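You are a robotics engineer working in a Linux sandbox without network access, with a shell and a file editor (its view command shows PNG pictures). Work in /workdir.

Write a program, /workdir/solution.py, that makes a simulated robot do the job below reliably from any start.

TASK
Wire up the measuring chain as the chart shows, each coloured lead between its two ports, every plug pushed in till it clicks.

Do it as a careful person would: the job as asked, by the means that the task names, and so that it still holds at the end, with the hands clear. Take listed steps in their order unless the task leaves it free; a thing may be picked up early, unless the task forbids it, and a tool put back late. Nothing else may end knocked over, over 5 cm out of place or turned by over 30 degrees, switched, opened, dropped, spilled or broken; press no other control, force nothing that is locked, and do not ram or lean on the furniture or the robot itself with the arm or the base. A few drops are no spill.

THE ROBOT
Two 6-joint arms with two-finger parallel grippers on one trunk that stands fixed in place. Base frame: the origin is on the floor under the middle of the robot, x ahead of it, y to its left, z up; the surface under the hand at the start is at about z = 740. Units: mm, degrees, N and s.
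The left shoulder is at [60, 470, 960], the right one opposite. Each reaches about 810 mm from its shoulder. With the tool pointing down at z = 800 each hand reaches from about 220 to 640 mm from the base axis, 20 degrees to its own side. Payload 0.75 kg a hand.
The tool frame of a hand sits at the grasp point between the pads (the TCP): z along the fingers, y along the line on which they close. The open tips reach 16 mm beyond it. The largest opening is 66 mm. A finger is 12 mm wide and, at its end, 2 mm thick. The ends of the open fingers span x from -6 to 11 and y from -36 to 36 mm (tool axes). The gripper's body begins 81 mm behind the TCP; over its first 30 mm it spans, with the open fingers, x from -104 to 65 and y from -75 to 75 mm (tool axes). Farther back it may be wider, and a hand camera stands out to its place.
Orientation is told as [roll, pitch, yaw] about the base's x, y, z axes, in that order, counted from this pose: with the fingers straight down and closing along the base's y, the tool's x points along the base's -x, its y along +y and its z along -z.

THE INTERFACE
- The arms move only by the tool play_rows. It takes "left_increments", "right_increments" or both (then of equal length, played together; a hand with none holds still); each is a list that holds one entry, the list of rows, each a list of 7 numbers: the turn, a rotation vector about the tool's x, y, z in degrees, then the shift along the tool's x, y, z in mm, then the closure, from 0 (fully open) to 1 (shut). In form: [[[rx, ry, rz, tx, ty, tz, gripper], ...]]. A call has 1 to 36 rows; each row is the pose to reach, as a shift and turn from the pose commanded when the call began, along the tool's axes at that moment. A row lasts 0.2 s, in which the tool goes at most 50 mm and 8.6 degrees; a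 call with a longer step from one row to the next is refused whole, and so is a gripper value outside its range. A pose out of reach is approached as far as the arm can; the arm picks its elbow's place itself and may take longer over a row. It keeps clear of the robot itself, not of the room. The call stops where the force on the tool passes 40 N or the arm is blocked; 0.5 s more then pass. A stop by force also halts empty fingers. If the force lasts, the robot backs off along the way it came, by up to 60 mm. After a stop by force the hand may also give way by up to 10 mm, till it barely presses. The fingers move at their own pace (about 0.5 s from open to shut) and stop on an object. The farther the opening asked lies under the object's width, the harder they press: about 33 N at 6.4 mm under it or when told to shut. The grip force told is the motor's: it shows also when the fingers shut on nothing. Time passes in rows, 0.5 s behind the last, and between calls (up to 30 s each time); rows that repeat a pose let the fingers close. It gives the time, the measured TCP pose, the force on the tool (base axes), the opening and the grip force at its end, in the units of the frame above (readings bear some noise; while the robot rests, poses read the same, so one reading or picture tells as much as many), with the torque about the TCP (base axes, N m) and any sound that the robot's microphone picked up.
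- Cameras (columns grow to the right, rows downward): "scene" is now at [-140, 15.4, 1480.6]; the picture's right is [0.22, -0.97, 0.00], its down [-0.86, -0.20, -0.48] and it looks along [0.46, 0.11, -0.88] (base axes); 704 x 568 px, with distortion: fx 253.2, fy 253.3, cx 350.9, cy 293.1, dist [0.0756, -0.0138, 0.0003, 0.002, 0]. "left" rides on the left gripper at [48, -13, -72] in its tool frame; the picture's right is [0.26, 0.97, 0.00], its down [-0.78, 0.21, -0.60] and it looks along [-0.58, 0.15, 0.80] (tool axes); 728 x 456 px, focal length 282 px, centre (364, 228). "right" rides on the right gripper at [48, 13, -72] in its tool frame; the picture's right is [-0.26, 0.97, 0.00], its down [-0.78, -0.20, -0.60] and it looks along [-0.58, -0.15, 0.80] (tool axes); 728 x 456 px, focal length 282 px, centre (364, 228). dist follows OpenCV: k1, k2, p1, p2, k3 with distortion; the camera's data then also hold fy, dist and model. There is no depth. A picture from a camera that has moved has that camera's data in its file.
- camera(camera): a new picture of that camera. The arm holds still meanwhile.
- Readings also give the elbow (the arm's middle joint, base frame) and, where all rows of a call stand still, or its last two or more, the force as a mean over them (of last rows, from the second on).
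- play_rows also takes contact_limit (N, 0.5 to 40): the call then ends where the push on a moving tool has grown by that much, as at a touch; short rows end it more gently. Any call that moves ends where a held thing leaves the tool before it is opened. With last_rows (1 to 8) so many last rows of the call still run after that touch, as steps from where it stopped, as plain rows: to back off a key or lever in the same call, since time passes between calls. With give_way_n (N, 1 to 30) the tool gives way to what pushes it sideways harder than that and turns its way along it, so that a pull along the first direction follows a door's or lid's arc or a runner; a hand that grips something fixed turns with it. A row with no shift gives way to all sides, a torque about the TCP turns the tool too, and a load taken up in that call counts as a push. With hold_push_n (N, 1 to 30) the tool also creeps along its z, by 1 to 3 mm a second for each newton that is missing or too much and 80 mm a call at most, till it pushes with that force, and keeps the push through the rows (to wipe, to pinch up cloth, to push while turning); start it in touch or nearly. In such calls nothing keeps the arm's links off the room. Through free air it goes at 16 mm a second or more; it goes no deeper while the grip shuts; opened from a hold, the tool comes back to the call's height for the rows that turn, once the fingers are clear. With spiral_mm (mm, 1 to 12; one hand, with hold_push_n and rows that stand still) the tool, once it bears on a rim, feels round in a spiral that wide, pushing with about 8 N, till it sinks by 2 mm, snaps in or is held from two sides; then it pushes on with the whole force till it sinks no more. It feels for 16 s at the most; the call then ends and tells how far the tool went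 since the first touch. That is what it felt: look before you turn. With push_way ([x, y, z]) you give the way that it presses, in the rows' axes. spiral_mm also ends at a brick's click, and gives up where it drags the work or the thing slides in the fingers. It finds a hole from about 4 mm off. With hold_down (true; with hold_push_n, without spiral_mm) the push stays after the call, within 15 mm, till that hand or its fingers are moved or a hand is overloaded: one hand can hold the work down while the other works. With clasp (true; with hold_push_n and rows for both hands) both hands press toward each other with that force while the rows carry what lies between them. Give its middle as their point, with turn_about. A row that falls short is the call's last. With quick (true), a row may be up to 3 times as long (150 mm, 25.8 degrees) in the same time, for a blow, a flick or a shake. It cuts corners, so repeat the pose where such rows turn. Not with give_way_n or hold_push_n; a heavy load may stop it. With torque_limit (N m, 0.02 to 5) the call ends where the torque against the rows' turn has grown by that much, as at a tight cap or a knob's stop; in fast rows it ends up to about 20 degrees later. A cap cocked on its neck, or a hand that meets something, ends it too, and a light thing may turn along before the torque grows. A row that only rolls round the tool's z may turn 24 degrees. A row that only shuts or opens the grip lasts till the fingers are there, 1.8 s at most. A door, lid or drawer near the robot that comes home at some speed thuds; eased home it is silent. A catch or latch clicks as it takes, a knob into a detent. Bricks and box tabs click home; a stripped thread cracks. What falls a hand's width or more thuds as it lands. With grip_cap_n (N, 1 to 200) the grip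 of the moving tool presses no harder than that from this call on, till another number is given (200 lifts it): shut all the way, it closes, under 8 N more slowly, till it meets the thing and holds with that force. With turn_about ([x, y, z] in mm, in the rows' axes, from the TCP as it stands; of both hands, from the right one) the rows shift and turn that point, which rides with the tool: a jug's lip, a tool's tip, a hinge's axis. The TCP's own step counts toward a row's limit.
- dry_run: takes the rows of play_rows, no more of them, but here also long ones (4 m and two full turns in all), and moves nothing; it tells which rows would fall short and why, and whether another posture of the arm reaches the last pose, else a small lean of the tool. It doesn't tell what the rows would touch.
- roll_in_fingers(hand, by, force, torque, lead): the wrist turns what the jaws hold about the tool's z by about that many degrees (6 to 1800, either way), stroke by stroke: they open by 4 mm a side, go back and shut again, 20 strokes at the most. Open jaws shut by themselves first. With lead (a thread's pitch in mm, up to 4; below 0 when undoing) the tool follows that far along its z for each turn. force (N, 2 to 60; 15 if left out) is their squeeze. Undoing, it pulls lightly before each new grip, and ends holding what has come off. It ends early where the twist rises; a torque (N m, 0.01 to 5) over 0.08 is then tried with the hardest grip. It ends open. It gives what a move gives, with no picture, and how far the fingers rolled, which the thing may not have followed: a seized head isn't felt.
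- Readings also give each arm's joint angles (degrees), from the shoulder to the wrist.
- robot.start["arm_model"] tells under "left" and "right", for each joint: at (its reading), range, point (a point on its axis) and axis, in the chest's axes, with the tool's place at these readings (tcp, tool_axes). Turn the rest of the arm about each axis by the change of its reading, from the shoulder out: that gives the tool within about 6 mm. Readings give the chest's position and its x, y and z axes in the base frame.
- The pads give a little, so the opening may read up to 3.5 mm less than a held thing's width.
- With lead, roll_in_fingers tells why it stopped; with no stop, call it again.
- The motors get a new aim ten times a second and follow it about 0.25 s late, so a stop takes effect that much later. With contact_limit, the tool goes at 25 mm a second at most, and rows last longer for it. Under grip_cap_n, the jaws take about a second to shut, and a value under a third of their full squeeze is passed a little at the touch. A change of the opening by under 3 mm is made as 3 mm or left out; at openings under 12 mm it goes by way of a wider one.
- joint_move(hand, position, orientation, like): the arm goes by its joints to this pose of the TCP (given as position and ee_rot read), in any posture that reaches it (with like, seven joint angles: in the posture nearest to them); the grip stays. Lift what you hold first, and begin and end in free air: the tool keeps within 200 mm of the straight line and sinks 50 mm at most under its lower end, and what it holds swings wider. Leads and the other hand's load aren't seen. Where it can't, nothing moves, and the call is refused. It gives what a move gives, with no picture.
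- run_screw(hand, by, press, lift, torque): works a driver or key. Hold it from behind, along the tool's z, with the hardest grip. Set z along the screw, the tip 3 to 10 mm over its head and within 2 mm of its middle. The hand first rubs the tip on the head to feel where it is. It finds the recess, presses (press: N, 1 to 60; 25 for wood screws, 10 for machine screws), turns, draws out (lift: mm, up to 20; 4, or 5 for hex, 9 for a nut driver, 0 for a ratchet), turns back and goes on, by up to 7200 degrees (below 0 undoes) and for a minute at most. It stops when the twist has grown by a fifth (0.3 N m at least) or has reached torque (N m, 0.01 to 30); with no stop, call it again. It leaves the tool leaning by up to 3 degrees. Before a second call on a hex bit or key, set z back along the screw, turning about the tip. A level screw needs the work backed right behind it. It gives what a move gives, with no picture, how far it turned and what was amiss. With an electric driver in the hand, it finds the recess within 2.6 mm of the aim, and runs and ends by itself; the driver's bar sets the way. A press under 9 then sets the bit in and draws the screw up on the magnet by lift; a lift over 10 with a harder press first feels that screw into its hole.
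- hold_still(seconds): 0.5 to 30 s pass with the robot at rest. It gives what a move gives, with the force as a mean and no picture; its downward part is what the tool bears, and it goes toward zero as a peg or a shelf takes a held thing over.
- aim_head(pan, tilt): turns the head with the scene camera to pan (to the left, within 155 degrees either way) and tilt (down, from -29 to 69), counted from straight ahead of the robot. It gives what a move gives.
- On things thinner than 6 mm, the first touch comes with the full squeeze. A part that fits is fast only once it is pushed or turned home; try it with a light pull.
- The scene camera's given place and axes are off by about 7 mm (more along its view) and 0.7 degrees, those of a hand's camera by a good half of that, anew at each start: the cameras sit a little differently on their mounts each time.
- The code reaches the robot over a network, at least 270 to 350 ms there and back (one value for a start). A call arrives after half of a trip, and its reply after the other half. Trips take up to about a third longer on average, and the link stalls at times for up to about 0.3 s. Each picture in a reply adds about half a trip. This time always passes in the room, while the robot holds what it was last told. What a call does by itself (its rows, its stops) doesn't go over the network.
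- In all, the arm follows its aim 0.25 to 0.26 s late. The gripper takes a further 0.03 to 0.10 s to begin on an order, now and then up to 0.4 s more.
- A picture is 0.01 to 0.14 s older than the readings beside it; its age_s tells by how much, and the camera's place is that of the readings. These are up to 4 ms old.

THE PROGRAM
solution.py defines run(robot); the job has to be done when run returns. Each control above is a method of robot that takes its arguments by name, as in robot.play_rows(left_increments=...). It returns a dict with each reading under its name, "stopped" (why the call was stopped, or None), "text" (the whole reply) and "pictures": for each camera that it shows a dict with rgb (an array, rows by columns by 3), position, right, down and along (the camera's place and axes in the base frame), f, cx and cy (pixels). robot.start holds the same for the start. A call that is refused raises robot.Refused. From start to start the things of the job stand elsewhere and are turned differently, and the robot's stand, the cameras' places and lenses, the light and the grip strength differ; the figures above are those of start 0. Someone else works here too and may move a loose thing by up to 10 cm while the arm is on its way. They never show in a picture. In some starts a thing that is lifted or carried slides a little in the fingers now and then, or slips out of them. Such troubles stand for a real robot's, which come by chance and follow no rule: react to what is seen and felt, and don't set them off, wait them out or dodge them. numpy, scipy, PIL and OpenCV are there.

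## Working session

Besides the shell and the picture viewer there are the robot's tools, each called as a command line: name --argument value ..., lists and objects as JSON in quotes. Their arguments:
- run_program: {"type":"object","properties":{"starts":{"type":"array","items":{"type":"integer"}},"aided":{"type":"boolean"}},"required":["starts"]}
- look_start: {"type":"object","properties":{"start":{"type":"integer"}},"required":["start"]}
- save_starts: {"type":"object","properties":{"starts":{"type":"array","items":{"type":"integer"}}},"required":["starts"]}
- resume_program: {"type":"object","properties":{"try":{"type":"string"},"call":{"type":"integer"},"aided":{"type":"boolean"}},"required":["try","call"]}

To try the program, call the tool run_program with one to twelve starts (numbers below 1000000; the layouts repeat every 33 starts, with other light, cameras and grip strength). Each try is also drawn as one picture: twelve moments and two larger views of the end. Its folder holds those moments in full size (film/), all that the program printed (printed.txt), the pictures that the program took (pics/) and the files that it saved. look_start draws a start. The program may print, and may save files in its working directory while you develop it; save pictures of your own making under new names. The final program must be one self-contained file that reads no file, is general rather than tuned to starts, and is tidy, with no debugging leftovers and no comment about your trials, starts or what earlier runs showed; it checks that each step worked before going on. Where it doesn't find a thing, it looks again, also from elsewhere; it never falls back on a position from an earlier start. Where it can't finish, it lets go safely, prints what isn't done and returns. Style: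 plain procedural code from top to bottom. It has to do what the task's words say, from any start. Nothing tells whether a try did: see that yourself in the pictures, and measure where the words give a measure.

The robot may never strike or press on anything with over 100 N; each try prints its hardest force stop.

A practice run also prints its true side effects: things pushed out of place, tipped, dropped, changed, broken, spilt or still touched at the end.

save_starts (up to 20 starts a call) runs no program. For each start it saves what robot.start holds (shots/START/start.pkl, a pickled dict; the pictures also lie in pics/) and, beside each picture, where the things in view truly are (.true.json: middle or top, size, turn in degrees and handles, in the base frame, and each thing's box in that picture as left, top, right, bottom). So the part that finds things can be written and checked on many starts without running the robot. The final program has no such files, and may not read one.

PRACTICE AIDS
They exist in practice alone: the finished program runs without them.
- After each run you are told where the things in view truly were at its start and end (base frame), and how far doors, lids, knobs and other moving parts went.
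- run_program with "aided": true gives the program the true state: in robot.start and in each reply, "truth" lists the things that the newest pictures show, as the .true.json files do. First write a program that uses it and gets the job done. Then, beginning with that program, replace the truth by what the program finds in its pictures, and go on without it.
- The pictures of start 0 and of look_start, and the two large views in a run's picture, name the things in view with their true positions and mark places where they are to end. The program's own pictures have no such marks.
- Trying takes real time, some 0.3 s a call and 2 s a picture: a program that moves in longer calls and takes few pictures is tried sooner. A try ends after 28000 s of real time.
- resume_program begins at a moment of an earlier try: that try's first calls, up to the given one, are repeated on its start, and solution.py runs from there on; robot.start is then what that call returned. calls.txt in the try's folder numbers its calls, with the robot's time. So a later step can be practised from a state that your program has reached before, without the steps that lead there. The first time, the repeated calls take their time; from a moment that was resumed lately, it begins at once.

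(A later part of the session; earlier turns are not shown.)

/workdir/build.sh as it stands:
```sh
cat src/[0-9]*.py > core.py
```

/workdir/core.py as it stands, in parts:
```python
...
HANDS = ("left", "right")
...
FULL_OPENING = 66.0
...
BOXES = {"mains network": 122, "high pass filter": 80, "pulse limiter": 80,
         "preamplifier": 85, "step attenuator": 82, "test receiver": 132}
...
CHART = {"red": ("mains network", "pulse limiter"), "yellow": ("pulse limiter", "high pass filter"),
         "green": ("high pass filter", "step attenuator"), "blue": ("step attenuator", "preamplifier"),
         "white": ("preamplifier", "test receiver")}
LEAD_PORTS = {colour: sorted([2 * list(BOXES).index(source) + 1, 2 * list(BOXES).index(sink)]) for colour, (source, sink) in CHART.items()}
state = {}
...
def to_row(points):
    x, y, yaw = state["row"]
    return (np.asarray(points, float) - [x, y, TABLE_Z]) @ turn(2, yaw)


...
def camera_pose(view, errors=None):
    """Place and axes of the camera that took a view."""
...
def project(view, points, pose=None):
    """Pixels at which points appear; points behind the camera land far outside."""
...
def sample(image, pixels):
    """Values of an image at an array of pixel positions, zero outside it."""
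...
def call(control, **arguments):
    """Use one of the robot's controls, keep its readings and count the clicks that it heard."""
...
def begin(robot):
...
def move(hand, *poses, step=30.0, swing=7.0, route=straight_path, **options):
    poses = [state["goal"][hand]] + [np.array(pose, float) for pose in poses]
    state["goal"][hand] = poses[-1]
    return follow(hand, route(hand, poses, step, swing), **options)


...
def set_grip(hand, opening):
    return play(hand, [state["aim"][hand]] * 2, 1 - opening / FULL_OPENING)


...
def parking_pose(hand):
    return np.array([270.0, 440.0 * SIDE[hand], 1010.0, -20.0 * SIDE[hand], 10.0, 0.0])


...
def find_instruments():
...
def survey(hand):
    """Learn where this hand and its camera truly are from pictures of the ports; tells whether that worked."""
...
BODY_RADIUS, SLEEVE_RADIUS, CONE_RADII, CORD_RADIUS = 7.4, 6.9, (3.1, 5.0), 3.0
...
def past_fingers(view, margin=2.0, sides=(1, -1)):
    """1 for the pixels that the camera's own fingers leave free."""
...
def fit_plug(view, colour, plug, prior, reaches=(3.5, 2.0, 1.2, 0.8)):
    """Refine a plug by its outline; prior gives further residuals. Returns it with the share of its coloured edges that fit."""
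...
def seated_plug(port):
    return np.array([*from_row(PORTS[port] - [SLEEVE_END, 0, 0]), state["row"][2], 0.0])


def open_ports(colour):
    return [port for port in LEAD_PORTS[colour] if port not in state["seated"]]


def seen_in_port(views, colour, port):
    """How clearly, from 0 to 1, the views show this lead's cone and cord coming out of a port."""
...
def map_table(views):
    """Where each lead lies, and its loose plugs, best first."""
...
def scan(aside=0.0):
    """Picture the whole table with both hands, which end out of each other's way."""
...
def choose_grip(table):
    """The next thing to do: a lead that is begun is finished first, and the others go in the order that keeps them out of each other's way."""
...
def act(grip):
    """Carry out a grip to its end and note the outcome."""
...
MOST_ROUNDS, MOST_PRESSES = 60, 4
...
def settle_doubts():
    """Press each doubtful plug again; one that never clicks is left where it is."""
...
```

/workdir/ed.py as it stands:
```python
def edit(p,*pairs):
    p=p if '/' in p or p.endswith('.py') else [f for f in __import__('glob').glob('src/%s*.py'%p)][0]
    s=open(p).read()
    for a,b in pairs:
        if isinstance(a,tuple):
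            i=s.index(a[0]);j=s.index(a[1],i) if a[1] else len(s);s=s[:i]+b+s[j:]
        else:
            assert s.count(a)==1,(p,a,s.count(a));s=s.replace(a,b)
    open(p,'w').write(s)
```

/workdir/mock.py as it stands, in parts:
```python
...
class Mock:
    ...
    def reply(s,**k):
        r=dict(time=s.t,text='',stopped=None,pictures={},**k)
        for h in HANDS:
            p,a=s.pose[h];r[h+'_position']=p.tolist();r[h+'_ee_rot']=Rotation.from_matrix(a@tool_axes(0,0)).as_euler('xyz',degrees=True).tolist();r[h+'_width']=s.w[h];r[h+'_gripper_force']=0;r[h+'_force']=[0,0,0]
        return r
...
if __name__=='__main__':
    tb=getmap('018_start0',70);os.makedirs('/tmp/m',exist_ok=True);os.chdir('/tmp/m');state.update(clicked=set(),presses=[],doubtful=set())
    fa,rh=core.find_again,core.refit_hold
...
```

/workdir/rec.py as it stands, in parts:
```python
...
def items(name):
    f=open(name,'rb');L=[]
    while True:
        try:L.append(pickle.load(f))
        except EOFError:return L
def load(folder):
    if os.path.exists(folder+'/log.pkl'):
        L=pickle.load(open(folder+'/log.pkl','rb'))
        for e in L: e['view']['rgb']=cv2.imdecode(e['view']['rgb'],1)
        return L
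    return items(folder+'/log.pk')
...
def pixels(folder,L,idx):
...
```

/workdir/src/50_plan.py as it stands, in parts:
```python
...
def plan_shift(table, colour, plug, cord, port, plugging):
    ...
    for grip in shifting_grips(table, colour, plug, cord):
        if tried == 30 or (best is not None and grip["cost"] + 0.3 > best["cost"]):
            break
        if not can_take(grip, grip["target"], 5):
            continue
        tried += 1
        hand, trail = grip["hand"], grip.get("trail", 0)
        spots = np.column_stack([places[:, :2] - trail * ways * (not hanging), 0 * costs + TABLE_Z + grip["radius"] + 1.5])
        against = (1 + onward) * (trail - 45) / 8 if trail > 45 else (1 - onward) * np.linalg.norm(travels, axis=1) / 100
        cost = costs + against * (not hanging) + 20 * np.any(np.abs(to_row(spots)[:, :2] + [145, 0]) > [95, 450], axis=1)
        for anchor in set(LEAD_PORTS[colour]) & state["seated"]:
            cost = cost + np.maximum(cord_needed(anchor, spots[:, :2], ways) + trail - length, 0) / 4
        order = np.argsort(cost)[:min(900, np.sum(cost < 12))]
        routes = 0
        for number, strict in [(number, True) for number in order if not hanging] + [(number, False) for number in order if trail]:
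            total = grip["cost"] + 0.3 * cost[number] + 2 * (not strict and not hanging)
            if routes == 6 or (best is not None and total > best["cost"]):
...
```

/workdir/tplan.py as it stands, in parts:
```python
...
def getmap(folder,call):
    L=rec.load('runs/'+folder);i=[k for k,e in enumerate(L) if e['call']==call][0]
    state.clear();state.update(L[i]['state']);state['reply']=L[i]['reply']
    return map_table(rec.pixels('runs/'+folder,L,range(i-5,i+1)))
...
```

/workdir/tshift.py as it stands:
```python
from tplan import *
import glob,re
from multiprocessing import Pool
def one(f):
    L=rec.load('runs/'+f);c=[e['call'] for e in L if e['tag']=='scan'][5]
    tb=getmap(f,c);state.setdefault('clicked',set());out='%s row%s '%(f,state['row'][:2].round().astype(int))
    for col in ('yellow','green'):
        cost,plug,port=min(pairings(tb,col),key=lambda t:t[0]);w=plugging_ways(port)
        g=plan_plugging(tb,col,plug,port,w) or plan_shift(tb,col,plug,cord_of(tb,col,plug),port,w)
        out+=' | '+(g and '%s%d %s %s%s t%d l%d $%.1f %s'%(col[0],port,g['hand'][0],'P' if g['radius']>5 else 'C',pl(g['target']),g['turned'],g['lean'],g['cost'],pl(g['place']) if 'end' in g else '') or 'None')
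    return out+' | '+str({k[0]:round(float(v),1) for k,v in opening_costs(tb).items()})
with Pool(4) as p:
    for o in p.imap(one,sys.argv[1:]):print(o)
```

```bash
cd /workdir && sed -i 's/Pool(4)/Pool(2)/' tshift.py && python3 tshift.py 020_start0 020_start10 027_start1 027_start2 027_start3 027_start5 027_start6 027_start7; python3 - <<'E'
import json,glob,numpy as np
R=[]
for s in range(33):
    f=glob.glob('/workdir/shots/%d/pics/*scene*.true.json'%s)[0];T=json.load(open(f))
    T=T if isinstance(T,list) else T.get('things') or list(T.values())[0]
    g=lambda n:[t['centre'] for t in T if t['name']==n]
    a,b=g('pulse limiter'),g('preamplifier')
    if not a: print([t['name'] for t in T]);break
    print(s,int((a[0][0]+b[0][0])/2-80),int((a[0][1]+b[0][1])/2),[tuple(map(int,c[:2])) for c in g('yellow coaxial plug')],end='; ')
E
```

```text
020_start0 row[439  20]  | y2 r P[-195 -181  108] t0 l15 $2.7 [-80   0  40] | g8 l C[-39  74 383] t180 l0 $11.7 [-120  200   80] | {'r': 1.5, 'y': 0.0, 'g': 5.2, 'b': 2.5, 'w': 11.7}
020_start10 row[548 -30]  | y2 r P[-214 -211  122] t0 l15 $2.8 [-200  100   60] | g8 l P[-41 224 100] t0 l15 $4.0 [-180  -25  -80] | {'r': 0.0, 'y': 0.0, 'g': 1.1, 'b': 7.5, 'w': 9.7}
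027_start1 row[440 -80]  | y2 r P[-206 -158   80] t180 l15 $4.7 [-100    0  -40] | g8 l P[-41 326  88] t-25 l30 $5.1 [-120   25  -80] | {'r': 4.0, 'y': 0.0, 'g': 3.0, 'b': 2.2, 'w': 12.9}
027_start2 row[489  23]  | y2 r P[-202 -176  100] t0 l15 $2.6 [-200   50   60] | g8 l C[-56 270 444] t0 l20 $5.1 [-200   75   80] | {'r': 3.0, 'y': 0.0, 'g': 2.1, 'b': 9.0, 'w': 12.0}
027_start3 row[489 -85]  | y2 r P[-244 -165  103] t0 l30 $3.3 [-180  175   59] | g8 l P[-42 312  88] t-25 l30 $5.1 [-140  -25  -81] | {'r': 3.6, 'y': 0.0, 'g': 3.3, 'b': 0.3, 'w': 2.1}
027_start5 row[496 -82]  | y2 r P[-211 -164   70] t0 l0 $3.6 [-140  100   40] | g8 l P[-69 300  60] t0 l30 $3.0 [-120  -25  -80] | {'r': 3.4, 'y': 0.0, 'g': 2.9, 'b': 7.9, 'w': 13.4}
027_start6 row[493 -85]  | y2 r P[-224 -192   87] t0 l0 $2.8 [-200  125   59] | g8 l P[-49 245 106] t-25 l15 $4.1 [-180  150   99] | {'r': 0.0, 'y': 1.1, 'g': 0.0, 'b': 0.5, 'w': 11.0}
027_start7 row[493 -30]  | y2 r P[-202 -171  101] t0 l15 $2.6 [-200   50   60] | g8 l P[-44 291  84] t-25 l30 $4.3 [-200  -75  -60] | {'r': 2.0, 'y': 0.0, 'g': 2.0, 'b': 9.0, 'w': 11.9}
['red coaxial lead', 'red coaxial plug', 'yellow coaxial lead', 'yellow coaxial plug', 'yellow coaxial plug', 'green coaxial lead', 'green coaxial plug', 'green coaxial plug', 'blue coaxial lead', 'blue coaxial plug', 'blue coaxial plug', 'white coaxial lead', 'white coaxial plug', 'white coaxial plug', 'wiring chart']
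```

```bash
cd /workdir && sed -i 's|np.linalg.norm(travels, axis=1) / 100|np.linalg.norm(travels, axis=1) / 70|' src/50_plan.py && sh build.sh && cat > tgap.py <<'E'
from tplan import *
def gaps(view,colour,port):
    home=seated_plug(port);eye=camera_pose(view)[0]
    px=project(view,home[None,:3])
    if np.linalg.norm(eye-home[:3])>400 or sample(past_fingers(view,8.),px)[0]<.99: return None
    plug,fit=fit_plug(view,colour,home,lambda x:(x-home)/[5,2,.3,2,2],(3.0,1.5,1.0))
    return -(to_row(plug[:3])-to_row(home[:3]))[0],fit
for a in sys.argv[1:]:
    f,c=a.split(':');L=rec.load('runs/'+f);S=[k for k,e in enumerate(L) if e['tag']=='scan'];i=S[-1] if c=='' else [k for k,e in enumerate(L) if e['call']==int(c)][0]
    state.clear();state.update(L[i]['state']);V=rec.pixels('runs/'+f,L,range(i-5,i+1));print(a)
    print(' ; '.join('%s%d '%(col[0],p)+' '.join('%.1f/%d'%(g[0],g[1]*10) for g in [gaps(v,col,p) for v in V] if g) for col in CHART for p in LEAD_PORTS[col] if p in state['seated']))
E
python3 tgap.py 027_start7: 027_start7:1131 027_start7:1042 027_start1: 027_start2: 027_start3: 027_start5: 027_start6:
```

```text
027_start7:
r1 0.3/7 ; r4 -0.1/10 ; y2  ; y5 0.9/10 0.1/10 ; g3  ; g8 -0.2/8 ; b6 -2.0/10 ; b9 -1.2/9 ; w7  ; w10 
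027_start7:1131
r1 0.1/9 ; r4 -0.2/10 ; y5 0.2/10 1.0/10 ; g3  ; g8 -0.5/8 ; b6 -1.9/10 ; b9 -1.2/9 ; w7  ; w10 
027_start7:1042
r1 0.2/9 ; r4 -0.3/10 ; y5 0.3/10 0.2/10 ; g3  ; g8 -0.5/8 ; b6 -1.8/10 ; b9 -0.5/9 ; w7  ; w10 
027_start1:
r1 -1.3/10 ; r4 -1.4/10 -1.9/10 ; y2  ; y5 -1.2/10 -1.3/10 ; g3  ; g8 -0.9/10 -0.9/8 ; b6  ; b9  ; w7  ; w10 -1.2/9
027_start2:
r1  ; r4  ; y2 -0.2/9 ; y5 -0.9/10 -1.3/10 ; g3 -0.2/8 ; g8  ; b6 -1.8/10 -1.6/10 ; b9  ; w7 -2.4/10 ; w10 -1.7/9
027_start3:
r1  ; r4 -1.7/10 -1.9/10 ; y5 0.6/10 0.5/10 ; g3 0.1/10 ; g8 -1.2/10 ; b6  ; b9  ; w7 -1.6/9 ; w10 -1.6/9
027_start5:
r1 -1.9/10 -0.8/8 ; r4 -2.4/10 -2.3/10 ; y2  ; y5 -2.2/10 -2.0/10 ; g3  ; g8 -2.0/10 ; b6  ; b9  ; w7 -2.3/8 ; w10 -1.7/8
027_start6:
r1 -1.5/10 -0.5/8 ; r4 -1.8/10 -1.8/10 ; y2  ; y5 -1.3/10 -1.3/10 ; g3 -1.1/10 ; g8 -2.3/10 -1.4/8 ; b6  ; b9  ; w7 -2.3/8 ; w10 -1.7/9
```

```bash
cd /workdir && python3 - <<'E'
from ed import edit
edit('10',('from itertools import','from contextlib import suppress\nfrom itertools import'),
('doubtful=set(), clicked=set(),','doubtful=set(), clicked=set(), tugged=set(),'))
edit('20',('''                call("joint_move", hand=hand, position=reply[hand + "_position"], orientation=reply[hand + "_ee_rot"], like=reply[hand + "_joint angles"])
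''','''                with suppress(state["robot"].Refused):
                    call("joint_move", hand=hand, position=reply[hand + "_position"], orientation=reply[hand + "_ee_rot"], like=reply[hand + "_joint angles"])
'''))
edit('60',('''    if outcome == "failed":
        state["failures"].append(grip)
''','''    if held is not None and (outcome == "failed" or grip["radius"] == CORD_RADIUS):
        state["tugged"] |= set(LEAD_PORTS[colour]) & state["seated"]
    if outcome == "failed":
        state["failures"].append(grip)
'''))
edit('70',
(('def check_ports','def settle_doubts'),'''def check_ports(views):
    """Doubt each plug that is no longer seen in its port and, once all are in, each one whose cord may have been tugged."""
    suspects = {port for colour, ports in LEAD_PORTS.items() for port in set(ports) & state["seated"] if seen_in_port(views, colour, port) < 0.5}
    if not any(open_ports(colour) for colour in CHART):
        suspects |= state["tugged"]
        state["tugged"] = set()
    suspects = {port for port in suspects if state["presses"].count(port) < MOST_PRESSES}
    state["seated"] -= suspects
    state["doubtful"] |= suspects


'''),
(('def wire_up',None),'''def get_bearings():
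    """Find the instruments and learn how each arm stands to them; tells whether that worked."""
    for hand in HANDS:
        move(hand, parking_pose(hand))
    if not find_instruments():
        print("The instruments were not found.")
        return False
    for hand in HANDS:
        if not (survey(hand) or survey(hand)):
            print(f"The {hand} hand's camera could not make out the ports.")
            return False
    return True


def wire_up():
    """Look at the table, do the best next thing, and go on until every plug is home or nothing more can be done."""
    idle = 0
    for _ in range(MOST_ROUNDS):
        views = scan((0, 30, -25, 55)[idle])
        check_ports(views)
        if state["doubtful"]:
            settle_doubts()
            continue
        if not any(open_ports(colour) for colour in CHART):
            return
        grip = choose_grip(map_table(views))
        idle = idle + 1 if grip is None else 0
        if idle > 3:
            return
        if grip is not None:
            act(grip)


def run(robot):
    begin(robot)
    try:
        if get_bearings():
            wire_up()
    except robot.Refused as refusal:
        print("The robot refused a move:", refusal)
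    for hand in HANDS:
        with suppress(robot.Refused):
            set_grip(hand, FULL_OPENING)
            move(hand, parking_pose(hand), route=joint_path)
    missing = [(colour, port) for colour, ports in LEAD_PORTS.items() for port in ports if port not in state["clicked"]]
    for colour, port in missing:
        print(f"Not done: the {colour} lead is not clicked into the {list(BOXES)[port // 2]}'s {('input', 'output')[port % 2]}.")
    if not missing:
        print("All ten plugs have clicked home.")
'''))
E
sh build.sh; sed -i 's/state.update(clicked=set(),/state.update(tugged=set(),clicked=set(),/' mock.py; sed -i "s/state.clear();state.update(L\[i\]\['state'\]);state\['reply'\]/state.clear();state.update(tugged=set(),clicked=set(),presses=[]);state.update(L[i]['state']);state['reply']/" tplan.py; python3 mock.py 2>&1 | tail -4 | cut -c1-170; cat solution.py; cmp solution.py devsol.py; python3 -m pyflakes core.py 2>&1 | head
```

```text
Not done: the blue lead is not clicked into the preamplifier's input.
Not done: the blue lead is not clicked into the step attenuator's output.
Not done: the white lead is not clicked into the preamplifier's output.
Not done: the white lead is not clicked into the test receiver's input.
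import sys; sys.path.insert(0,'/workdir')
import devrun,core
def run(robot):
    core.run(devrun.install(robot))
python3.13: No module named pyflakes
```

run_program --starts '[8,9,11,12,13,14,15,16,17,18,20,21]' --aided true

```text
start 8: the program ran to its end; ended at 1195 s after 501 calls; force stops 0; side effects: none; picture: runs/028_start8/film.png
truly, at the start (base frame, mm): red coaxial lead middle [317.0, 23.0, 743.0]; red coaxial plug middle [300.0, 149.0, 747.0], turned 22.0 degrees; red coaxial plug middle [344.0, 147.0, 747.0], turned 81.0 degrees; yellow coaxial lead middle [344.0, -484.0, 743.0]; yellow coaxial plug middle [313.0, -373.0, 747.0], turned 36.0 degrees; yellow coaxial plug middle [357.0, -370.0, 747.0], turned 165.0 degrees; green coaxial lead middle [398.0, 94.0, 743.0]; green coaxial plug middle [380.0, 251.0, 747.0], turned 119.0 degrees; green coaxial plug middle [424.0, 250.0, 747.0], turned 30.0 degrees; blue coaxial lead middle [271.0, -149.0, 744.0]; blue coaxial plug middle [322.0, -46.0, 748.0], turned 161.0 degrees; blue coaxial plug middle [357.0, -73.0, 747.0], turned 121.0 degrees; white coaxial lead middle [434.0, -297.0, 743.0]; white coaxial plug middle [404.0, -174.0, 747.0], turned 164.0 degrees; white coaxial plug middle [448.0, -171.0, 747.0], turned 32.0 degrees; wiring chart middle [751.0, -128.0, 898.0], turned -91.0 degrees
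truly, at the end (base frame, mm): red coaxial lead middle [365.0, 79.0, 761.0]; red coaxial plug middle [479.0, 188.0, 782.0], turned 81.0 degrees; red coaxial plug middle [479.0, -28.0, 782.0], turned 79.0 degrees; yellow coaxial lead middle [385.0, -7.0, 767.0]; yellow coaxial plug middle [480.0, 110.0, 782.0], turned 87.0 degrees; yellow coaxial plug middle [479.0, -91.0, 782.0], turned 90.0 degrees; green coaxial lead middle [361.0, -124.0, 759.0]; green coaxial plug middle [480.0, 49.0, 782.0], turned -84.0 degrees; green coaxial plug middle [479.0, -309.0, 781.0], turned 79.0 degrees; blue coaxial lead middle [378.0, -267.0, 761.0]; blue coaxial plug middle [479.0, -170.0, 782.0], turned -84.0 degrees; blue coaxial plug middle [479.0, -370.0, 782.0], turned -71.0 degrees; white coaxial lead middle [420.0, -325.0, 788.0]; white coaxial plug middle [480.0, -231.0, 782.0], turned -90.0 degrees; white coaxial plug middle [480.0, -449.0, 782.0], turned -90.0 degrees
All ten plugs have clicked home.

start 9: the program ran to its end; ended at 1086 s after 475 calls; force stops 0; side effects: none; picture: runs/028_start9/film.png
truly, at the start (base frame, mm): red coaxial lead middle [293.0, 128.0, 743.0]; red coaxial plug middle [330.0, 249.0, 747.0], turned -24.0 degrees; red coaxial plug middle [369.0, 229.0, 747.0], turned -24.0 degrees; yellow coaxial lead middle [309.0, -343.0, 743.0]; yellow coaxial plug middle [308.0, -229.0, 747.0], turned 20.0 degrees; yellow coaxial plug middle [352.0, -237.0, 747.0], turned 150.0 degrees; green coaxial lead middle [441.0, 137.0, 743.0]; green coaxial plug middle [431.0, 295.0, 747.0], turned 162.0 degrees; green coaxial plug middle [474.0, 292.0, 747.0], turned 25.0 degrees; blue coaxial lead middle [491.0, -141.0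, 743.0]; blue coaxial plug middle [432.0, -43.0, 747.0], turned 72.0 degrees; blue coaxial plug middle [473.0, -28.0, 747.0], turned 176.0 degrees; white coaxial lead middle [430.0, -285.0, 743.0]; white coaxial plug middle [443.0, -159.0, 747.0], turned 135.0 degrees; white coaxial plug middle [485.0, -171.0, 748.0], turned -151.0 degrees
truly, at the end (base frame, mm): red coaxial lead middle [416.0, 180.0, 763.0]; red coaxial plug middle [530.0, 289.0, 782.0], turned 129.0 degrees; red coaxial plug middle [530.0, 71.0, 782.0], turned -90.0 degrees; yellow coaxial lead middle [429.0, 110.0, 762.0]; yellow coaxial plug middle [530.0, 211.0, 782.0], turned -86.0 degrees; yellow coaxial plug middle [530.0, 9.0, 782.0], turned -92.0 degrees; green coaxial lead middle [401.0, -32.0, 761.0]; green coaxial plug middle [529.0, 149.0, 782.0], turned -91.0 degrees; green coaxial plug middle [530.0, -210.0, 782.0], turned -105.0 degrees; blue coaxial lead middle [428.0, -168.0, 765.0]; blue coaxial plug middle [530.0, -69.0, 782.0], turned 89.0 degrees; blue coaxial plug middle [530.0, -270.0, 782.0], turned 86.0 degrees; white coaxial lead middle [416.0, -240.0, 762.0]; white coaxial plug middle [530.0, -131.0, 782.0], turned -102.0 degrees; white coaxial plug middle [529.0, -349.0, 782.0], turned -152.0 degrees
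All ten plugs have clicked home.

start 11: the program ran to its end; ended at 975 s after 422 calls; force stops 0; side effects: none; picture: runs/028_start11/film.png
truly, at the start (base frame, mm): red coaxial lead middle [380.0, 370.0, 743.0]; red coaxial plug middle [384.0, 496.0, 747.0], turned 2.0 degrees; red coaxial plug middle [427.0, 487.0, 747.0], turned 126.0 degrees; yellow coaxial lead middle [289.0, -236.0, 743.0]; yellow coaxial plug middle [291.0, -121.0, 748.0], turned 108.0 degrees; yellow coaxial plug middle [334.0, -130.0, 748.0], turned 72.0 degrees; green coaxial lead middle [363.0, 205.0, 744.0]; green coaxial plug middle [387.0, 362.0, 748.0], turned -108.0 degrees; green coaxial plug middle [432.0, 348.0, 747.0], turned 97.0 degrees; blue coaxial lead middle [350.0, -70.0, 743.0]; blue coaxial plug middle [352.0, 3.0, 747.0], turned 169.0 degrees; blue coaxial plug middle [396.0, 4.0, 747.0], turned 147.0 degrees; white coaxial lead middle [402.0, -223.0, 743.0]; white coaxial plug middle [414.0, -97.0, 748.0], turned 145.0 degrees; white coaxial plug middle [456.0, -108.0, 747.0], turned 12.0 degrees
truly, at the end (base frame, mm): red coaxial lead middle [366.0, 231.0, 762.0]; red coaxial plug middle [480.0, 339.0, 782.0], turned 85.0 degrees; red coaxial plug middle [480.0, 121.0, 782.0], turned 86.0 degrees; yellow coaxial lead middle [379.0, 161.0, 762.0]; yellow coaxial plug middle [480.0, 261.0, 782.0], turned 89.0 degrees; yellow coaxial plug middle [480.0, 59.0, 782.0], turned 82.0 degrees; green coaxial lead middle [351.0, 20.0, 760.0]; green coaxial plug middle [480.0, 199.0, 782.0], turned 6.0 degrees; green coaxial plug middle [479.0, -158.0, 782.0], turned 86.0 degrees; blue coaxial lead middle [398.0, -133.0, 766.0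]; blue coaxial plug middle [479.0, -20.0, 782.0], turned 102.0 degrees; blue coaxial plug middle [479.0, -221.0, 781.0], turned 77.0 degrees; white coaxial lead middle [379.0, -189.0, 760.0]; white coaxial plug middle [479.0, -82.0, 782.0], turned 96.0 degrees; white coaxial plug middle [479.0, -298.0, 783.0], turned 134.0 degrees
All ten plugs have clicked home.

start 12: the program ran to its end; ended at 1295 s after 563 calls; force stops 1, the hardest at 44 N; side effects: none; picture: runs/028_start12/film.png
truly, at the start (base frame, mm): red coaxial lead middle [323.0, 214.0, 745.0]; red coaxial plug middle [286.0, 299.0, 747.0], turned 155.0 degrees; red coaxial plug middle [326.0, 317.0, 747.0], turned 62.0 degrees; yellow coaxial lead middle [253.0, -222.0, 743.0]; yellow coaxial plug middle [275.0, -110.0, 747.0], turned 1.0 degrees; yellow coaxial plug middle [316.0, -126.0, 747.0], turned 135.0 degrees; green coaxial lead middle [412.0, 200.0, 743.0]; green coaxial plug middle [399.0, 360.0, 747.0], turned 161.0 degrees; green coaxial plug middle [442.0, 351.0, 747.0], turned 8.0 degrees; blue coaxial lead middle [306.0, 35.0, 743.0]; blue coaxial plug middle [295.0, 148.0, 748.0], turned 143.0 degrees; blue coaxial plug middle [339.0, 144.0, 748.0], turned 23.0 degrees; white coaxial lead middle [447.0, -224.0, 743.0]; white coaxial plug middle [384.0, -118.0, 747.0], turned -163.0 degrees; white coaxial plug middle [424.0, -98.0, 747.0], turned 38.0 degrees
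truly, at the end (base frame, mm): red coaxial lead middle [385.0, 225.0, 772.0]; red coaxial plug middle [479.0, 338.0, 782.0], turned 94.0 degrees; red coaxial plug middle [479.0, 122.0, 783.0], turned 88.0 degrees; yellow coaxial lead middle [387.0, 190.0, 773.0]; yellow coaxial plug middle [478.0, 260.0, 781.0], turned 85.0 degrees; yellow coaxial plug middle [479.0, 60.0, 782.0], turned 82.0 degrees; green coaxial lead middle [350.0, 16.0, 758.0]; green coaxial plug middle [480.0, 198.0, 782.0], turned 79.0 degrees; green coaxial plug middle [479.0, -158.0, 782.0], turned 79.0 degrees; blue coaxial lead middle [378.0, -121.0, 762.0]; blue coaxial plug middle [479.0, -20.0, 782.0], turned 92.0 degrees; blue coaxial plug middle [479.0, -221.0, 782.0], turned -79.0 degrees; white coaxial lead middle [448.0, -192.0, 771.0]; white coaxial plug middle [480.0, -81.0, 782.0], turned -99.0 degrees; white coaxial plug middle [479.0, -300.0, 782.0], turned 112.0 degrees
All ten plugs have clicked home.

start 13: the program ran to its end; ended at 1311 s after 547 calls; force stops 0; side effects: none; picture: runs/028_start13/film.png
truly, at the start (base frame, mm): red coaxial lead middle [336.0, 160.0, 743.0]; red coaxial plug middle [351.0, 285.0, 747.0], turned 13.0 degrees; red coaxial plug middle [393.0, 273.0, 747.0], turned 51.0 degrees; yellow coaxial lead middle [321.0, -395.0, 743.0]; yellow coaxial plug middle [337.0, -282.0, 747.0], turned 4.0 degrees; yellow coaxial plug middle [378.0, -296.0, 747.0], turned 145.0 degrees; green coaxial lead middle [425.0, 53.0, 743.0]; green coaxial plug middle [466.0, 206.0, 747.0], turned 148.0 degrees; green coaxial plug middle [507.0, 189.0, 747.0], turned 17.0 degrees; blue coaxial lead middle [350.0, -98.0, 744.0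]; blue coaxial plug middle [333.0, 15.0, 747.0], turned 6.0 degrees; blue coaxial plug middle [379.0, 14.0, 748.0], turned -68.0 degrees; white coaxial lead middle [409.0, -188.0, 743.0]; white coaxial plug middle [458.0, -72.0, 747.0], turned 123.0 degrees; white coaxial plug middle [495.0, -96.0, 747.0], turned 5.0 degrees
truly, at the end (base frame, mm): red coaxial lead middle [421.0, 106.0, 758.0]; red coaxial plug middle [529.0, 238.0, 782.0], turned 73.0 degrees; red coaxial plug middle [529.0, 21.0, 781.0], turned -79.0 degrees; yellow coaxial lead middle [462.0, 32.0, 769.0]; yellow coaxial plug middle [530.0, 161.0, 782.0], turned -96.0 degrees; yellow coaxial plug middle [530.0, -41.0, 782.0], turned 88.0 degrees; green coaxial lead middle [401.0, -75.0, 758.0]; green coaxial plug middle [530.0, 98.0, 782.0], turned -82.0 degrees; green coaxial plug middle [529.0, -259.0, 782.0], turned 77.0 degrees; blue coaxial lead middle [429.0, -224.0, 759.0]; blue coaxial plug middle [529.0, -120.0, 781.0], turned -69.0 degrees; blue coaxial plug middle [529.0, -320.0, 782.0], turned 47.0 degrees; white coaxial lead middle [416.0, -292.0, 763.0]; white coaxial plug middle [530.0, -182.0, 782.0], turned -86.0 degrees; white coaxial plug middle [529.0, -399.0, 782.0], turned -93.0 degrees
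All ten plugs have clicked home.

start 14: the program ran to its end; ended at 1104 s after 477 calls; force stops 0; side effects: none; picture: runs/028_start14/film.png
truly, at the start (base frame, mm): red coaxial lead middle [257.0, 73.0, 743.0]; red coaxial plug middle [309.0, 192.0, 747.0], turned -23.0 degrees; red coaxial plug middle [338.0, 165.0, 747.0], turned -4.0 degrees; yellow coaxial lead middle [290.0, -350.0, 744.0]; yellow coaxial plug middle [288.0, -238.0, 748.0], turned -156.0 degrees; yellow coaxial plug middle [306.0, -239.0, 748.0], turned -120.0 degrees; green coaxial lead middle [364.0, 81.0, 743.0]; green coaxial plug middle [415.0, 228.0, 747.0], turned 98.0 degrees; green coaxial plug middle [455.0, 212.0, 747.0], turned 42.0 degrees; blue coaxial lead middle [313.0, -202.0, 743.0]; blue coaxial plug middle [307.0, -88.0, 747.0], turned 103.0 degrees; blue coaxial plug middle [351.0, -95.0, 747.0], turned 157.0 degrees; white coaxial lead middle [415.0, -355.0, 743.0]; white coaxial plug middle [404.0, -229.0, 747.0], turned 155.0 degrees; white coaxial plug middle [448.0, -232.0, 747.0], turned 23.0 degrees; wiring chart middle [734.0, -34.0, 898.0], turned -88.0 degrees
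truly, at the end (base frame, mm): red coaxial lead middle [366.0, 128.0, 760.0]; red coaxial plug middle [479.0, 238.0, 782.0], turned 84.0 degrees; red coaxial plug middle [480.0, 21.0, 782.0], turned -84.0 degrees; yellow coaxial lead middle [377.0, 61.0, 769.0]; yellow coaxial plug middle [480.0, 160.0, 782.0], turned 91.0 degrees; yellow coaxial plug middle [479.0, -41.0, 782.0], turned 87.0 degrees; green coaxial lead middle [352.0, -75.0, 758.0]; green coaxial plug middle [480.0, 99.0, 782.0], turned 96.0 degrees; green coaxial plug middle [480.0, -259.0, 782.0], turned -89.0 degrees; blue coaxial lead middle [378.0, -220.0, 761.0]; blue coaxial plug middle [480.0, -120.0, 782.0], turned -84.0 degrees; blue coaxial plug middle [479.0, -321.0, 781.0], turned -72.0 degrees; white coaxial lead middle [447.0, -291.0, 769.0]; white coaxial plug middle [479.0, -181.0, 782.0], turned -92.0 degrees; white coaxial plug middle [479.0, -399.0, 783.0], turned -97.0 degrees
All ten plugs have clicked home.

start 15: the program ran to its end; ended at 1697 s after 717 calls; force stops 0; side effects: none; picture: runs/028_start15/film.png
truly, at the start (base frame, mm): red coaxial lead middle [272.0, 83.0, 743.0]; red coaxial plug middle [232.0, 203.0, 747.0], turned 32.0 degrees; red coaxial plug middle [276.0, 210.0, 747.0], turned 126.0 degrees; yellow coaxial lead middle [326.0, -347.0, 747.0]; yellow coaxial plug middle [265.0, -250.0, 748.0], turned -16.0 degrees; yellow coaxial plug middle [303.0, -235.0, 748.0], turned 3.0 degrees; green coaxial lead middle [379.0, 59.0, 743.0]; green coaxial plug middle [355.0, 216.0, 747.0], turned 163.0 degrees; green coaxial plug middle [399.0, 216.0, 747.0], turned 44.0 degrees; blue coaxial lead middle [304.0, -176.0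, 743.0]; blue coaxial plug middle [287.0, -63.0, 747.0], turned 75.0 degrees; blue coaxial plug middle [331.0, -65.0, 747.0], turned 151.0 degrees; white coaxial lead middle [334.0, -321.0, 744.0]; white coaxial plug middle [362.0, -197.0, 747.0], turned -23.0 degrees; white coaxial plug middle [403.0, -215.0, 747.0], turned -14.0 degrees; wiring chart middle [695.0, -95.0, 898.0], turned -87.0 degrees
truly, at the end (base frame, mm): red coaxial lead middle [315.0, 128.0, 761.0]; red coaxial plug middle [429.0, 238.0, 782.0], turned 89.0 degrees; red coaxial plug middle [430.0, 21.0, 782.0], turned -5.0 degrees; yellow coaxial lead middle [328.0, 51.0, 768.0]; yellow coaxial plug middle [429.0, 160.0, 782.0], turned -64.0 degrees; yellow coaxial plug middle [429.0, -41.0, 782.0], turned 84.0 degrees; green coaxial lead middle [301.0, -75.0, 761.0]; green coaxial plug middle [429.0, 98.0, 782.0], turned -91.0 degrees; green coaxial plug middle [429.0, -259.0, 782.0], turned 95.0 degrees; blue coaxial lead middle [345.0, -222.0, 771.0]; blue coaxial plug middle [430.0, -321.0, 782.0], turned -91.0 degrees; blue coaxial plug middle [429.0, -120.0, 782.0], turned -65.0 degrees; white coaxial lead middle [364.0, -253.0, 773.0]; white coaxial plug middle [429.0, -182.0, 781.0], turned 92.0 degrees; white coaxial plug middle [430.0, -399.0, 782.0], turned 90.0 degrees
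All ten plugs have clicked home.

start 16: the program ran to its end; ended at 1138 s after 498 calls; force stops 0; side effects: none; picture: runs/028_start16/film.png
truly, at the start (base frame, mm): red coaxial lead middle [358.0, 149.0, 745.0]; red coaxial plug middle [280.0, 251.0, 747.0], turned 29.0 degrees; red coaxial plug middle [318.0, 267.0, 747.0], turned 29.0 degrees; yellow coaxial lead middle [256.0, -305.0, 743.0]; yellow coaxial plug middle [292.0, -197.0, 747.0], turned -6.0 degrees; yellow coaxial plug middle [331.0, -219.0, 747.0], turned 124.0 degrees; green coaxial lead middle [433.0, 211.0, 743.0]; green coaxial plug middle [423.0, 370.0, 747.0], turned 174.0 degrees; green coaxial plug middle [466.0, 365.0, 747.0], turned 106.0 degrees; blue coaxial lead middle [387.0, -163.0, 743.0]; blue coaxial plug middle [353.0, -54.0, 747.0], turned 132.0 degrees; blue coaxial plug middle [397.0, -49.0, 747.0], turned 159.0 degrees; white coaxial lead middle [449.0, -261.0, 744.0]; white coaxial plug middle [398.0, -147.0, 747.0], turned 76.0 degrees; white coaxial plug middle [440.0, -134.0, 747.0], turned 28.0 degrees; wiring chart middle [748.0, -41.0, 898.0], turned -80.0 degrees
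truly, at the end (base frame, mm): red coaxial lead middle [365.0, 179.0, 762.0]; red coaxial plug middle [480.0, 289.0, 782.0], turned 72.0 degrees; red coaxial plug middle [479.0, 72.0, 782.0], turned -85.0 degrees; yellow coaxial lead middle [381.0, 96.0, 771.0]; yellow coaxial plug middle [479.0, 210.0, 782.0], turned 84.0 degrees; yellow coaxial plug middle [480.0, 9.0, 782.0], turned -82.0 degrees; green coaxial lead middle [353.0, -18.0, 761.0]; green coaxial plug middle [479.0, 150.0, 782.0], turned -102.0 degrees; green coaxial plug middle [479.0, -208.0, 782.0], turned -103.0 degrees; blue coaxial lead middle [379.0, -179.0, 763.0]; blue coaxial plug middle [480.0, -70.0, 782.0], turned -81.0 degrees; blue coaxial plug middle [480.0, -271.0, 781.0], turned 78.0 degrees; white coaxial lead middle [378.0, -215.0, 763.0]; white coaxial plug middle [479.0, -131.0, 782.0], turned 93.0 degrees; white coaxial plug middle [480.0, -349.0, 782.0], turned -92.0 degrees
All ten plugs have clicked home.

start 17: the program ran to its end; ended at 1061 s after 456 calls; force stops 0; side effects: none; picture: runs/028_start17/film.png
truly, at the start (base frame, mm): red coaxial lead middle [457.0, 134.0, 743.0]; red coaxial plug middle [363.0, 218.0, 747.0], turned 67.0 degrees; red coaxial plug middle [397.0, 246.0, 747.0], turned 143.0 degrees; yellow coaxial lead middle [329.0, -401.0, 743.0]; yellow coaxial plug middle [316.0, -287.0, 747.0], turned 27.0 degrees; yellow coaxial plug middle [360.0, -290.0, 747.0], turned 156.0 degrees; green coaxial lead middle [502.0, 169.0, 745.0]; green coaxial plug middle [461.0, 312.0, 747.0], turned -168.0 degrees; green coaxial plug middle [501.0, 330.0, 747.0], turned -167.0 degrees; blue coaxial lead middle [377.0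, -112.0, 743.0]; blue coaxial plug middle [364.0, 1.0, 747.0], turned 118.0 degrees; blue coaxial plug middle [408.0, -2.0, 747.0], turned 146.0 degrees; white coaxial lead middle [502.0, -310.0, 743.0]; white coaxial plug middle [461.0, -191.0, 747.0], turned -178.0 degrees; white coaxial plug middle [504.0, -182.0, 747.0], turned 23.0 degrees
truly, at the end (base frame, mm): red coaxial lead middle [427.0, 94.0, 768.0]; red coaxial plug middle [529.0, 238.0, 782.0], turned -93.0 degrees; red coaxial plug middle [529.0, 21.0, 781.0], turned -87.0 degrees; yellow coaxial lead middle [439.0, 30.0, 769.0]; yellow coaxial plug middle [529.0, 160.0, 782.0], turned -79.0 degrees; yellow coaxial plug middle [530.0, -42.0, 782.0], turned -87.0 degrees; green coaxial lead middle [434.0, -58.0, 777.0]; green coaxial plug middle [530.0, 99.0, 782.0], turned 96.0 degrees; green coaxial plug middle [529.0, -258.0, 782.0], turned 85.0 degrees; blue coaxial lead middle [428.0, -221.0, 763.0]; blue coaxial plug middle [529.0, -120.0, 782.0], turned -72.0 degrees; blue coaxial plug middle [529.0, -321.0, 781.0], turned 71.0 degrees; white coaxial lead middle [466.0, -298.0, 768.0]; white coaxial plug middle [529.0, -182.0, 783.0], turned 127.0 degrees; white coaxial plug middle [529.0, -399.0, 783.0], turned 102.0 degrees
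All ten plugs have clicked home.

start 18: the program ran to its end; ended at 980 s after 415 calls; force stops 0; side effects: none; picture: runs/028_start18/film.png
truly, at the start (base frame, mm): red coaxial lead middle [397.0, 192.0, 749.0]; red coaxial plug middle [301.0, 273.0, 747.0], turned -143.0 degrees; red coaxial plug middle [335.0, 300.0, 748.0], turned -136.0 degrees; yellow coaxial lead middle [255.0, -379.0, 743.0]; yellow coaxial plug middle [260.0, -265.0, 747.0], turned 8.0 degrees; yellow coaxial plug middle [303.0, -275.0, 747.0], turned 151.0 degrees; green coaxial lead middle [372.0, 104.0, 743.0]; green coaxial plug middle [391.0, 261.0, 747.0], turned 157.0 degrees; green coaxial plug middle [433.0, 250.0, 747.0], turned 7.0 degrees; blue coaxial lead middle [307.0, -156.0, 743.0]; blue coaxial plug middle [320.0, -42.0, 747.0], turned 64.0 degrees; blue coaxial plug middle [362.0, -55.0, 747.0], turned 141.0 degrees; white coaxial lead middle [423.0, -339.0, 743.0]; white coaxial plug middle [409.0, -213.0, 747.0], turned 157.0 degrees; white coaxial plug middle [453.0, -216.0, 747.0], turned 25.0 degrees; wiring chart middle [743.0, -112.0, 898.0], turned -81.0 degrees
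truly, at the end (base frame, mm): red coaxial lead middle [366.0, 127.0, 766.0]; red coaxial plug middle [480.0, 239.0, 782.0], turned 86.0 degrees; red coaxial plug middle [480.0, 21.0, 782.0], turned 89.0 degrees; yellow coaxial lead middle [378.0, 59.0, 762.0]; yellow coaxial plug middle [480.0, 160.0, 782.0], turned -73.0 degrees; yellow coaxial plug middle [480.0, -41.0, 782.0], turned 89.0 degrees; green coaxial lead middle [351.0, -79.0, 761.0]; green coaxial plug middle [480.0, 99.0, 782.0], turned -91.0 degrees; green coaxial plug middle [479.0, -259.0, 782.0], turned -85.0 degrees; blue coaxial lead middle [378.0, -223.0, 766.0]; blue coaxial plug middle [480.0, -120.0, 782.0], turned -85.0 degrees; blue coaxial plug middle [479.0, -322.0, 781.0], turned -77.0 degrees; white coaxial lead middle [396.0, -291.0, 766.0]; white coaxial plug middle [480.0, -182.0, 782.0], turned 88.0 degrees; white coaxial plug middle [479.0, -399.0, 782.0], turned -95.0 degrees
All ten plugs have clicked home.

start 20: the program ran to its end; ended at 1319 s after 571 calls; force stops 0; side effects: none; picture: runs/028_start20/film.png
truly, at the start (base frame, mm): red coaxial lead middle [355.0, 231.0, 743.0]; red coaxial plug middle [316.0, 339.0, 747.0], turned 95.0 degrees; red coaxial plug middle [354.0, 361.0, 747.0], turned 52.0 degrees; yellow coaxial lead middle [311.0, -383.0, 743.0]; yellow coaxial plug middle [300.0, -270.0, 747.0], turned 26.0 degrees; yellow coaxial plug middle [344.0, -274.0, 747.0], turned 155.0 degrees; green coaxial lead middle [395.0, 86.0, 743.0]; green coaxial plug middle [400.0, 244.0, 747.0], turned 158.0 degrees; green coaxial plug middle [443.0, 237.0, 747.0], turned 32.0 degrees; blue coaxial lead middle [414.0, -169.0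, 743.0]; blue coaxial plug middle [343.0, -79.0, 747.0], turned 105.0 degrees; blue coaxial plug middle [383.0, -60.0, 747.0], turned -166.0 degrees; white coaxial lead middle [468.0, -234.0, 765.0]; white coaxial plug middle [410.0, -124.0, 748.0], turned -150.0 degrees; white coaxial plug middle [444.0, -115.0, 748.0], turned -159.0 degrees
truly, at the end (base frame, mm): red coaxial lead middle [368.0, 142.0, 763.0]; red coaxial plug middle [480.0, 238.0, 782.0], turned 92.0 degrees; red coaxial plug middle [480.0, 21.0, 782.0], turned -92.0 degrees; yellow coaxial lead middle [378.0, 61.0, 764.0]; yellow coaxial plug middle [480.0, 161.0, 782.0], turned 90.0 degrees; yellow coaxial plug middle [479.0, -41.0, 782.0], turned -79.0 degrees; green coaxial lead middle [353.0, -85.0, 758.0]; green coaxial plug middle [480.0, 99.0, 782.0], turned -76.0 degrees; green coaxial plug middle [480.0, -259.0, 782.0], turned -92.0 degrees; blue coaxial lead middle [378.0, -221.0, 765.0]; blue coaxial plug middle [480.0, -120.0, 782.0], turned -86.0 degrees; blue coaxial plug middle [479.0, -321.0, 782.0], turned 65.0 degrees; white coaxial lead middle [366.0, -293.0, 762.0]; white coaxial plug middle [480.0, -182.0, 782.0], turned -84.0 degrees; white coaxial plug middle [479.0, -399.0, 782.0], turned -89.0 degrees
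All ten plugs have clicked home.

start 21: the program ran to its end; ended at 984 s after 427 calls; force stops 0; side effects: none; picture: runs/028_start21/film.png
truly, at the start (base frame, mm): red coaxial lead middle [327.0, 255.0, 743.0]; red coaxial plug middle [268.0, 367.0, 747.0], turned 44.0 degrees; red coaxial plug middle [310.0, 380.0, 747.0], turned 109.0 degrees; yellow coaxial lead middle [270.0, -328.0, 743.0]; yellow coaxial plug middle [253.0, -215.0, 747.0], turned 31.0 degrees; yellow coaxial plug middle [297.0, -217.0, 747.0], turned 158.0 degrees; green coaxial lead middle [401.0, 107.0, 744.0]; green coaxial plug middle [341.0, 256.0, 747.0], turned 179.0 degrees; green coaxial plug middle [384.0, 260.0, 747.0], turned 21.0 degrees; blue coaxial lead middle [321.0, -94.0, 743.0]; blue coaxial plug middle [339.0, 19.0, 747.0], turned 111.0 degrees; blue coaxial plug middle [380.0, 3.0, 747.0], turned 75.0 degrees; white coaxial lead middle [370.0, -281.0, 743.0]; white coaxial plug middle [415.0, -163.0, 747.0], turned 130.0 degrees; white coaxial plug middle [453.0, -185.0, 747.0], turned -3.0 degrees
truly, at the end (base frame, mm): red coaxial lead middle [366.0, 180.0, 765.0]; red coaxial plug middle [480.0, 289.0, 782.0], turned 92.0 degrees; red coaxial plug middle [480.0, 71.0, 782.0], turned -83.0 degrees; yellow coaxial lead middle [378.0, 109.0, 763.0]; yellow coaxial plug middle [479.0, 210.0, 782.0], turned 92.0 degrees; yellow coaxial plug middle [480.0, 9.0, 782.0], turned 88.0 degrees; green coaxial lead middle [351.0, -36.0, 761.0]; green coaxial plug middle [480.0, 149.0, 782.0], turned 88.0 degrees; green coaxial plug middle [480.0, -209.0, 782.0], turned -90.0 degrees; blue coaxial lead middle [380.0, -187.0, 768.0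]; blue coaxial plug middle [479.0, -70.0, 782.0], turned -85.0 degrees; blue coaxial plug middle [479.0, -272.0, 781.0], turned -74.0 degrees; white coaxial lead middle [372.0, -222.0, 765.0]; white coaxial plug middle [479.0, -132.0, 783.0], turned -105.0 degrees; white coaxial plug middle [479.0, -348.0, 783.0], turned -111.0 degrees
All ten plugs have clicked home.
```

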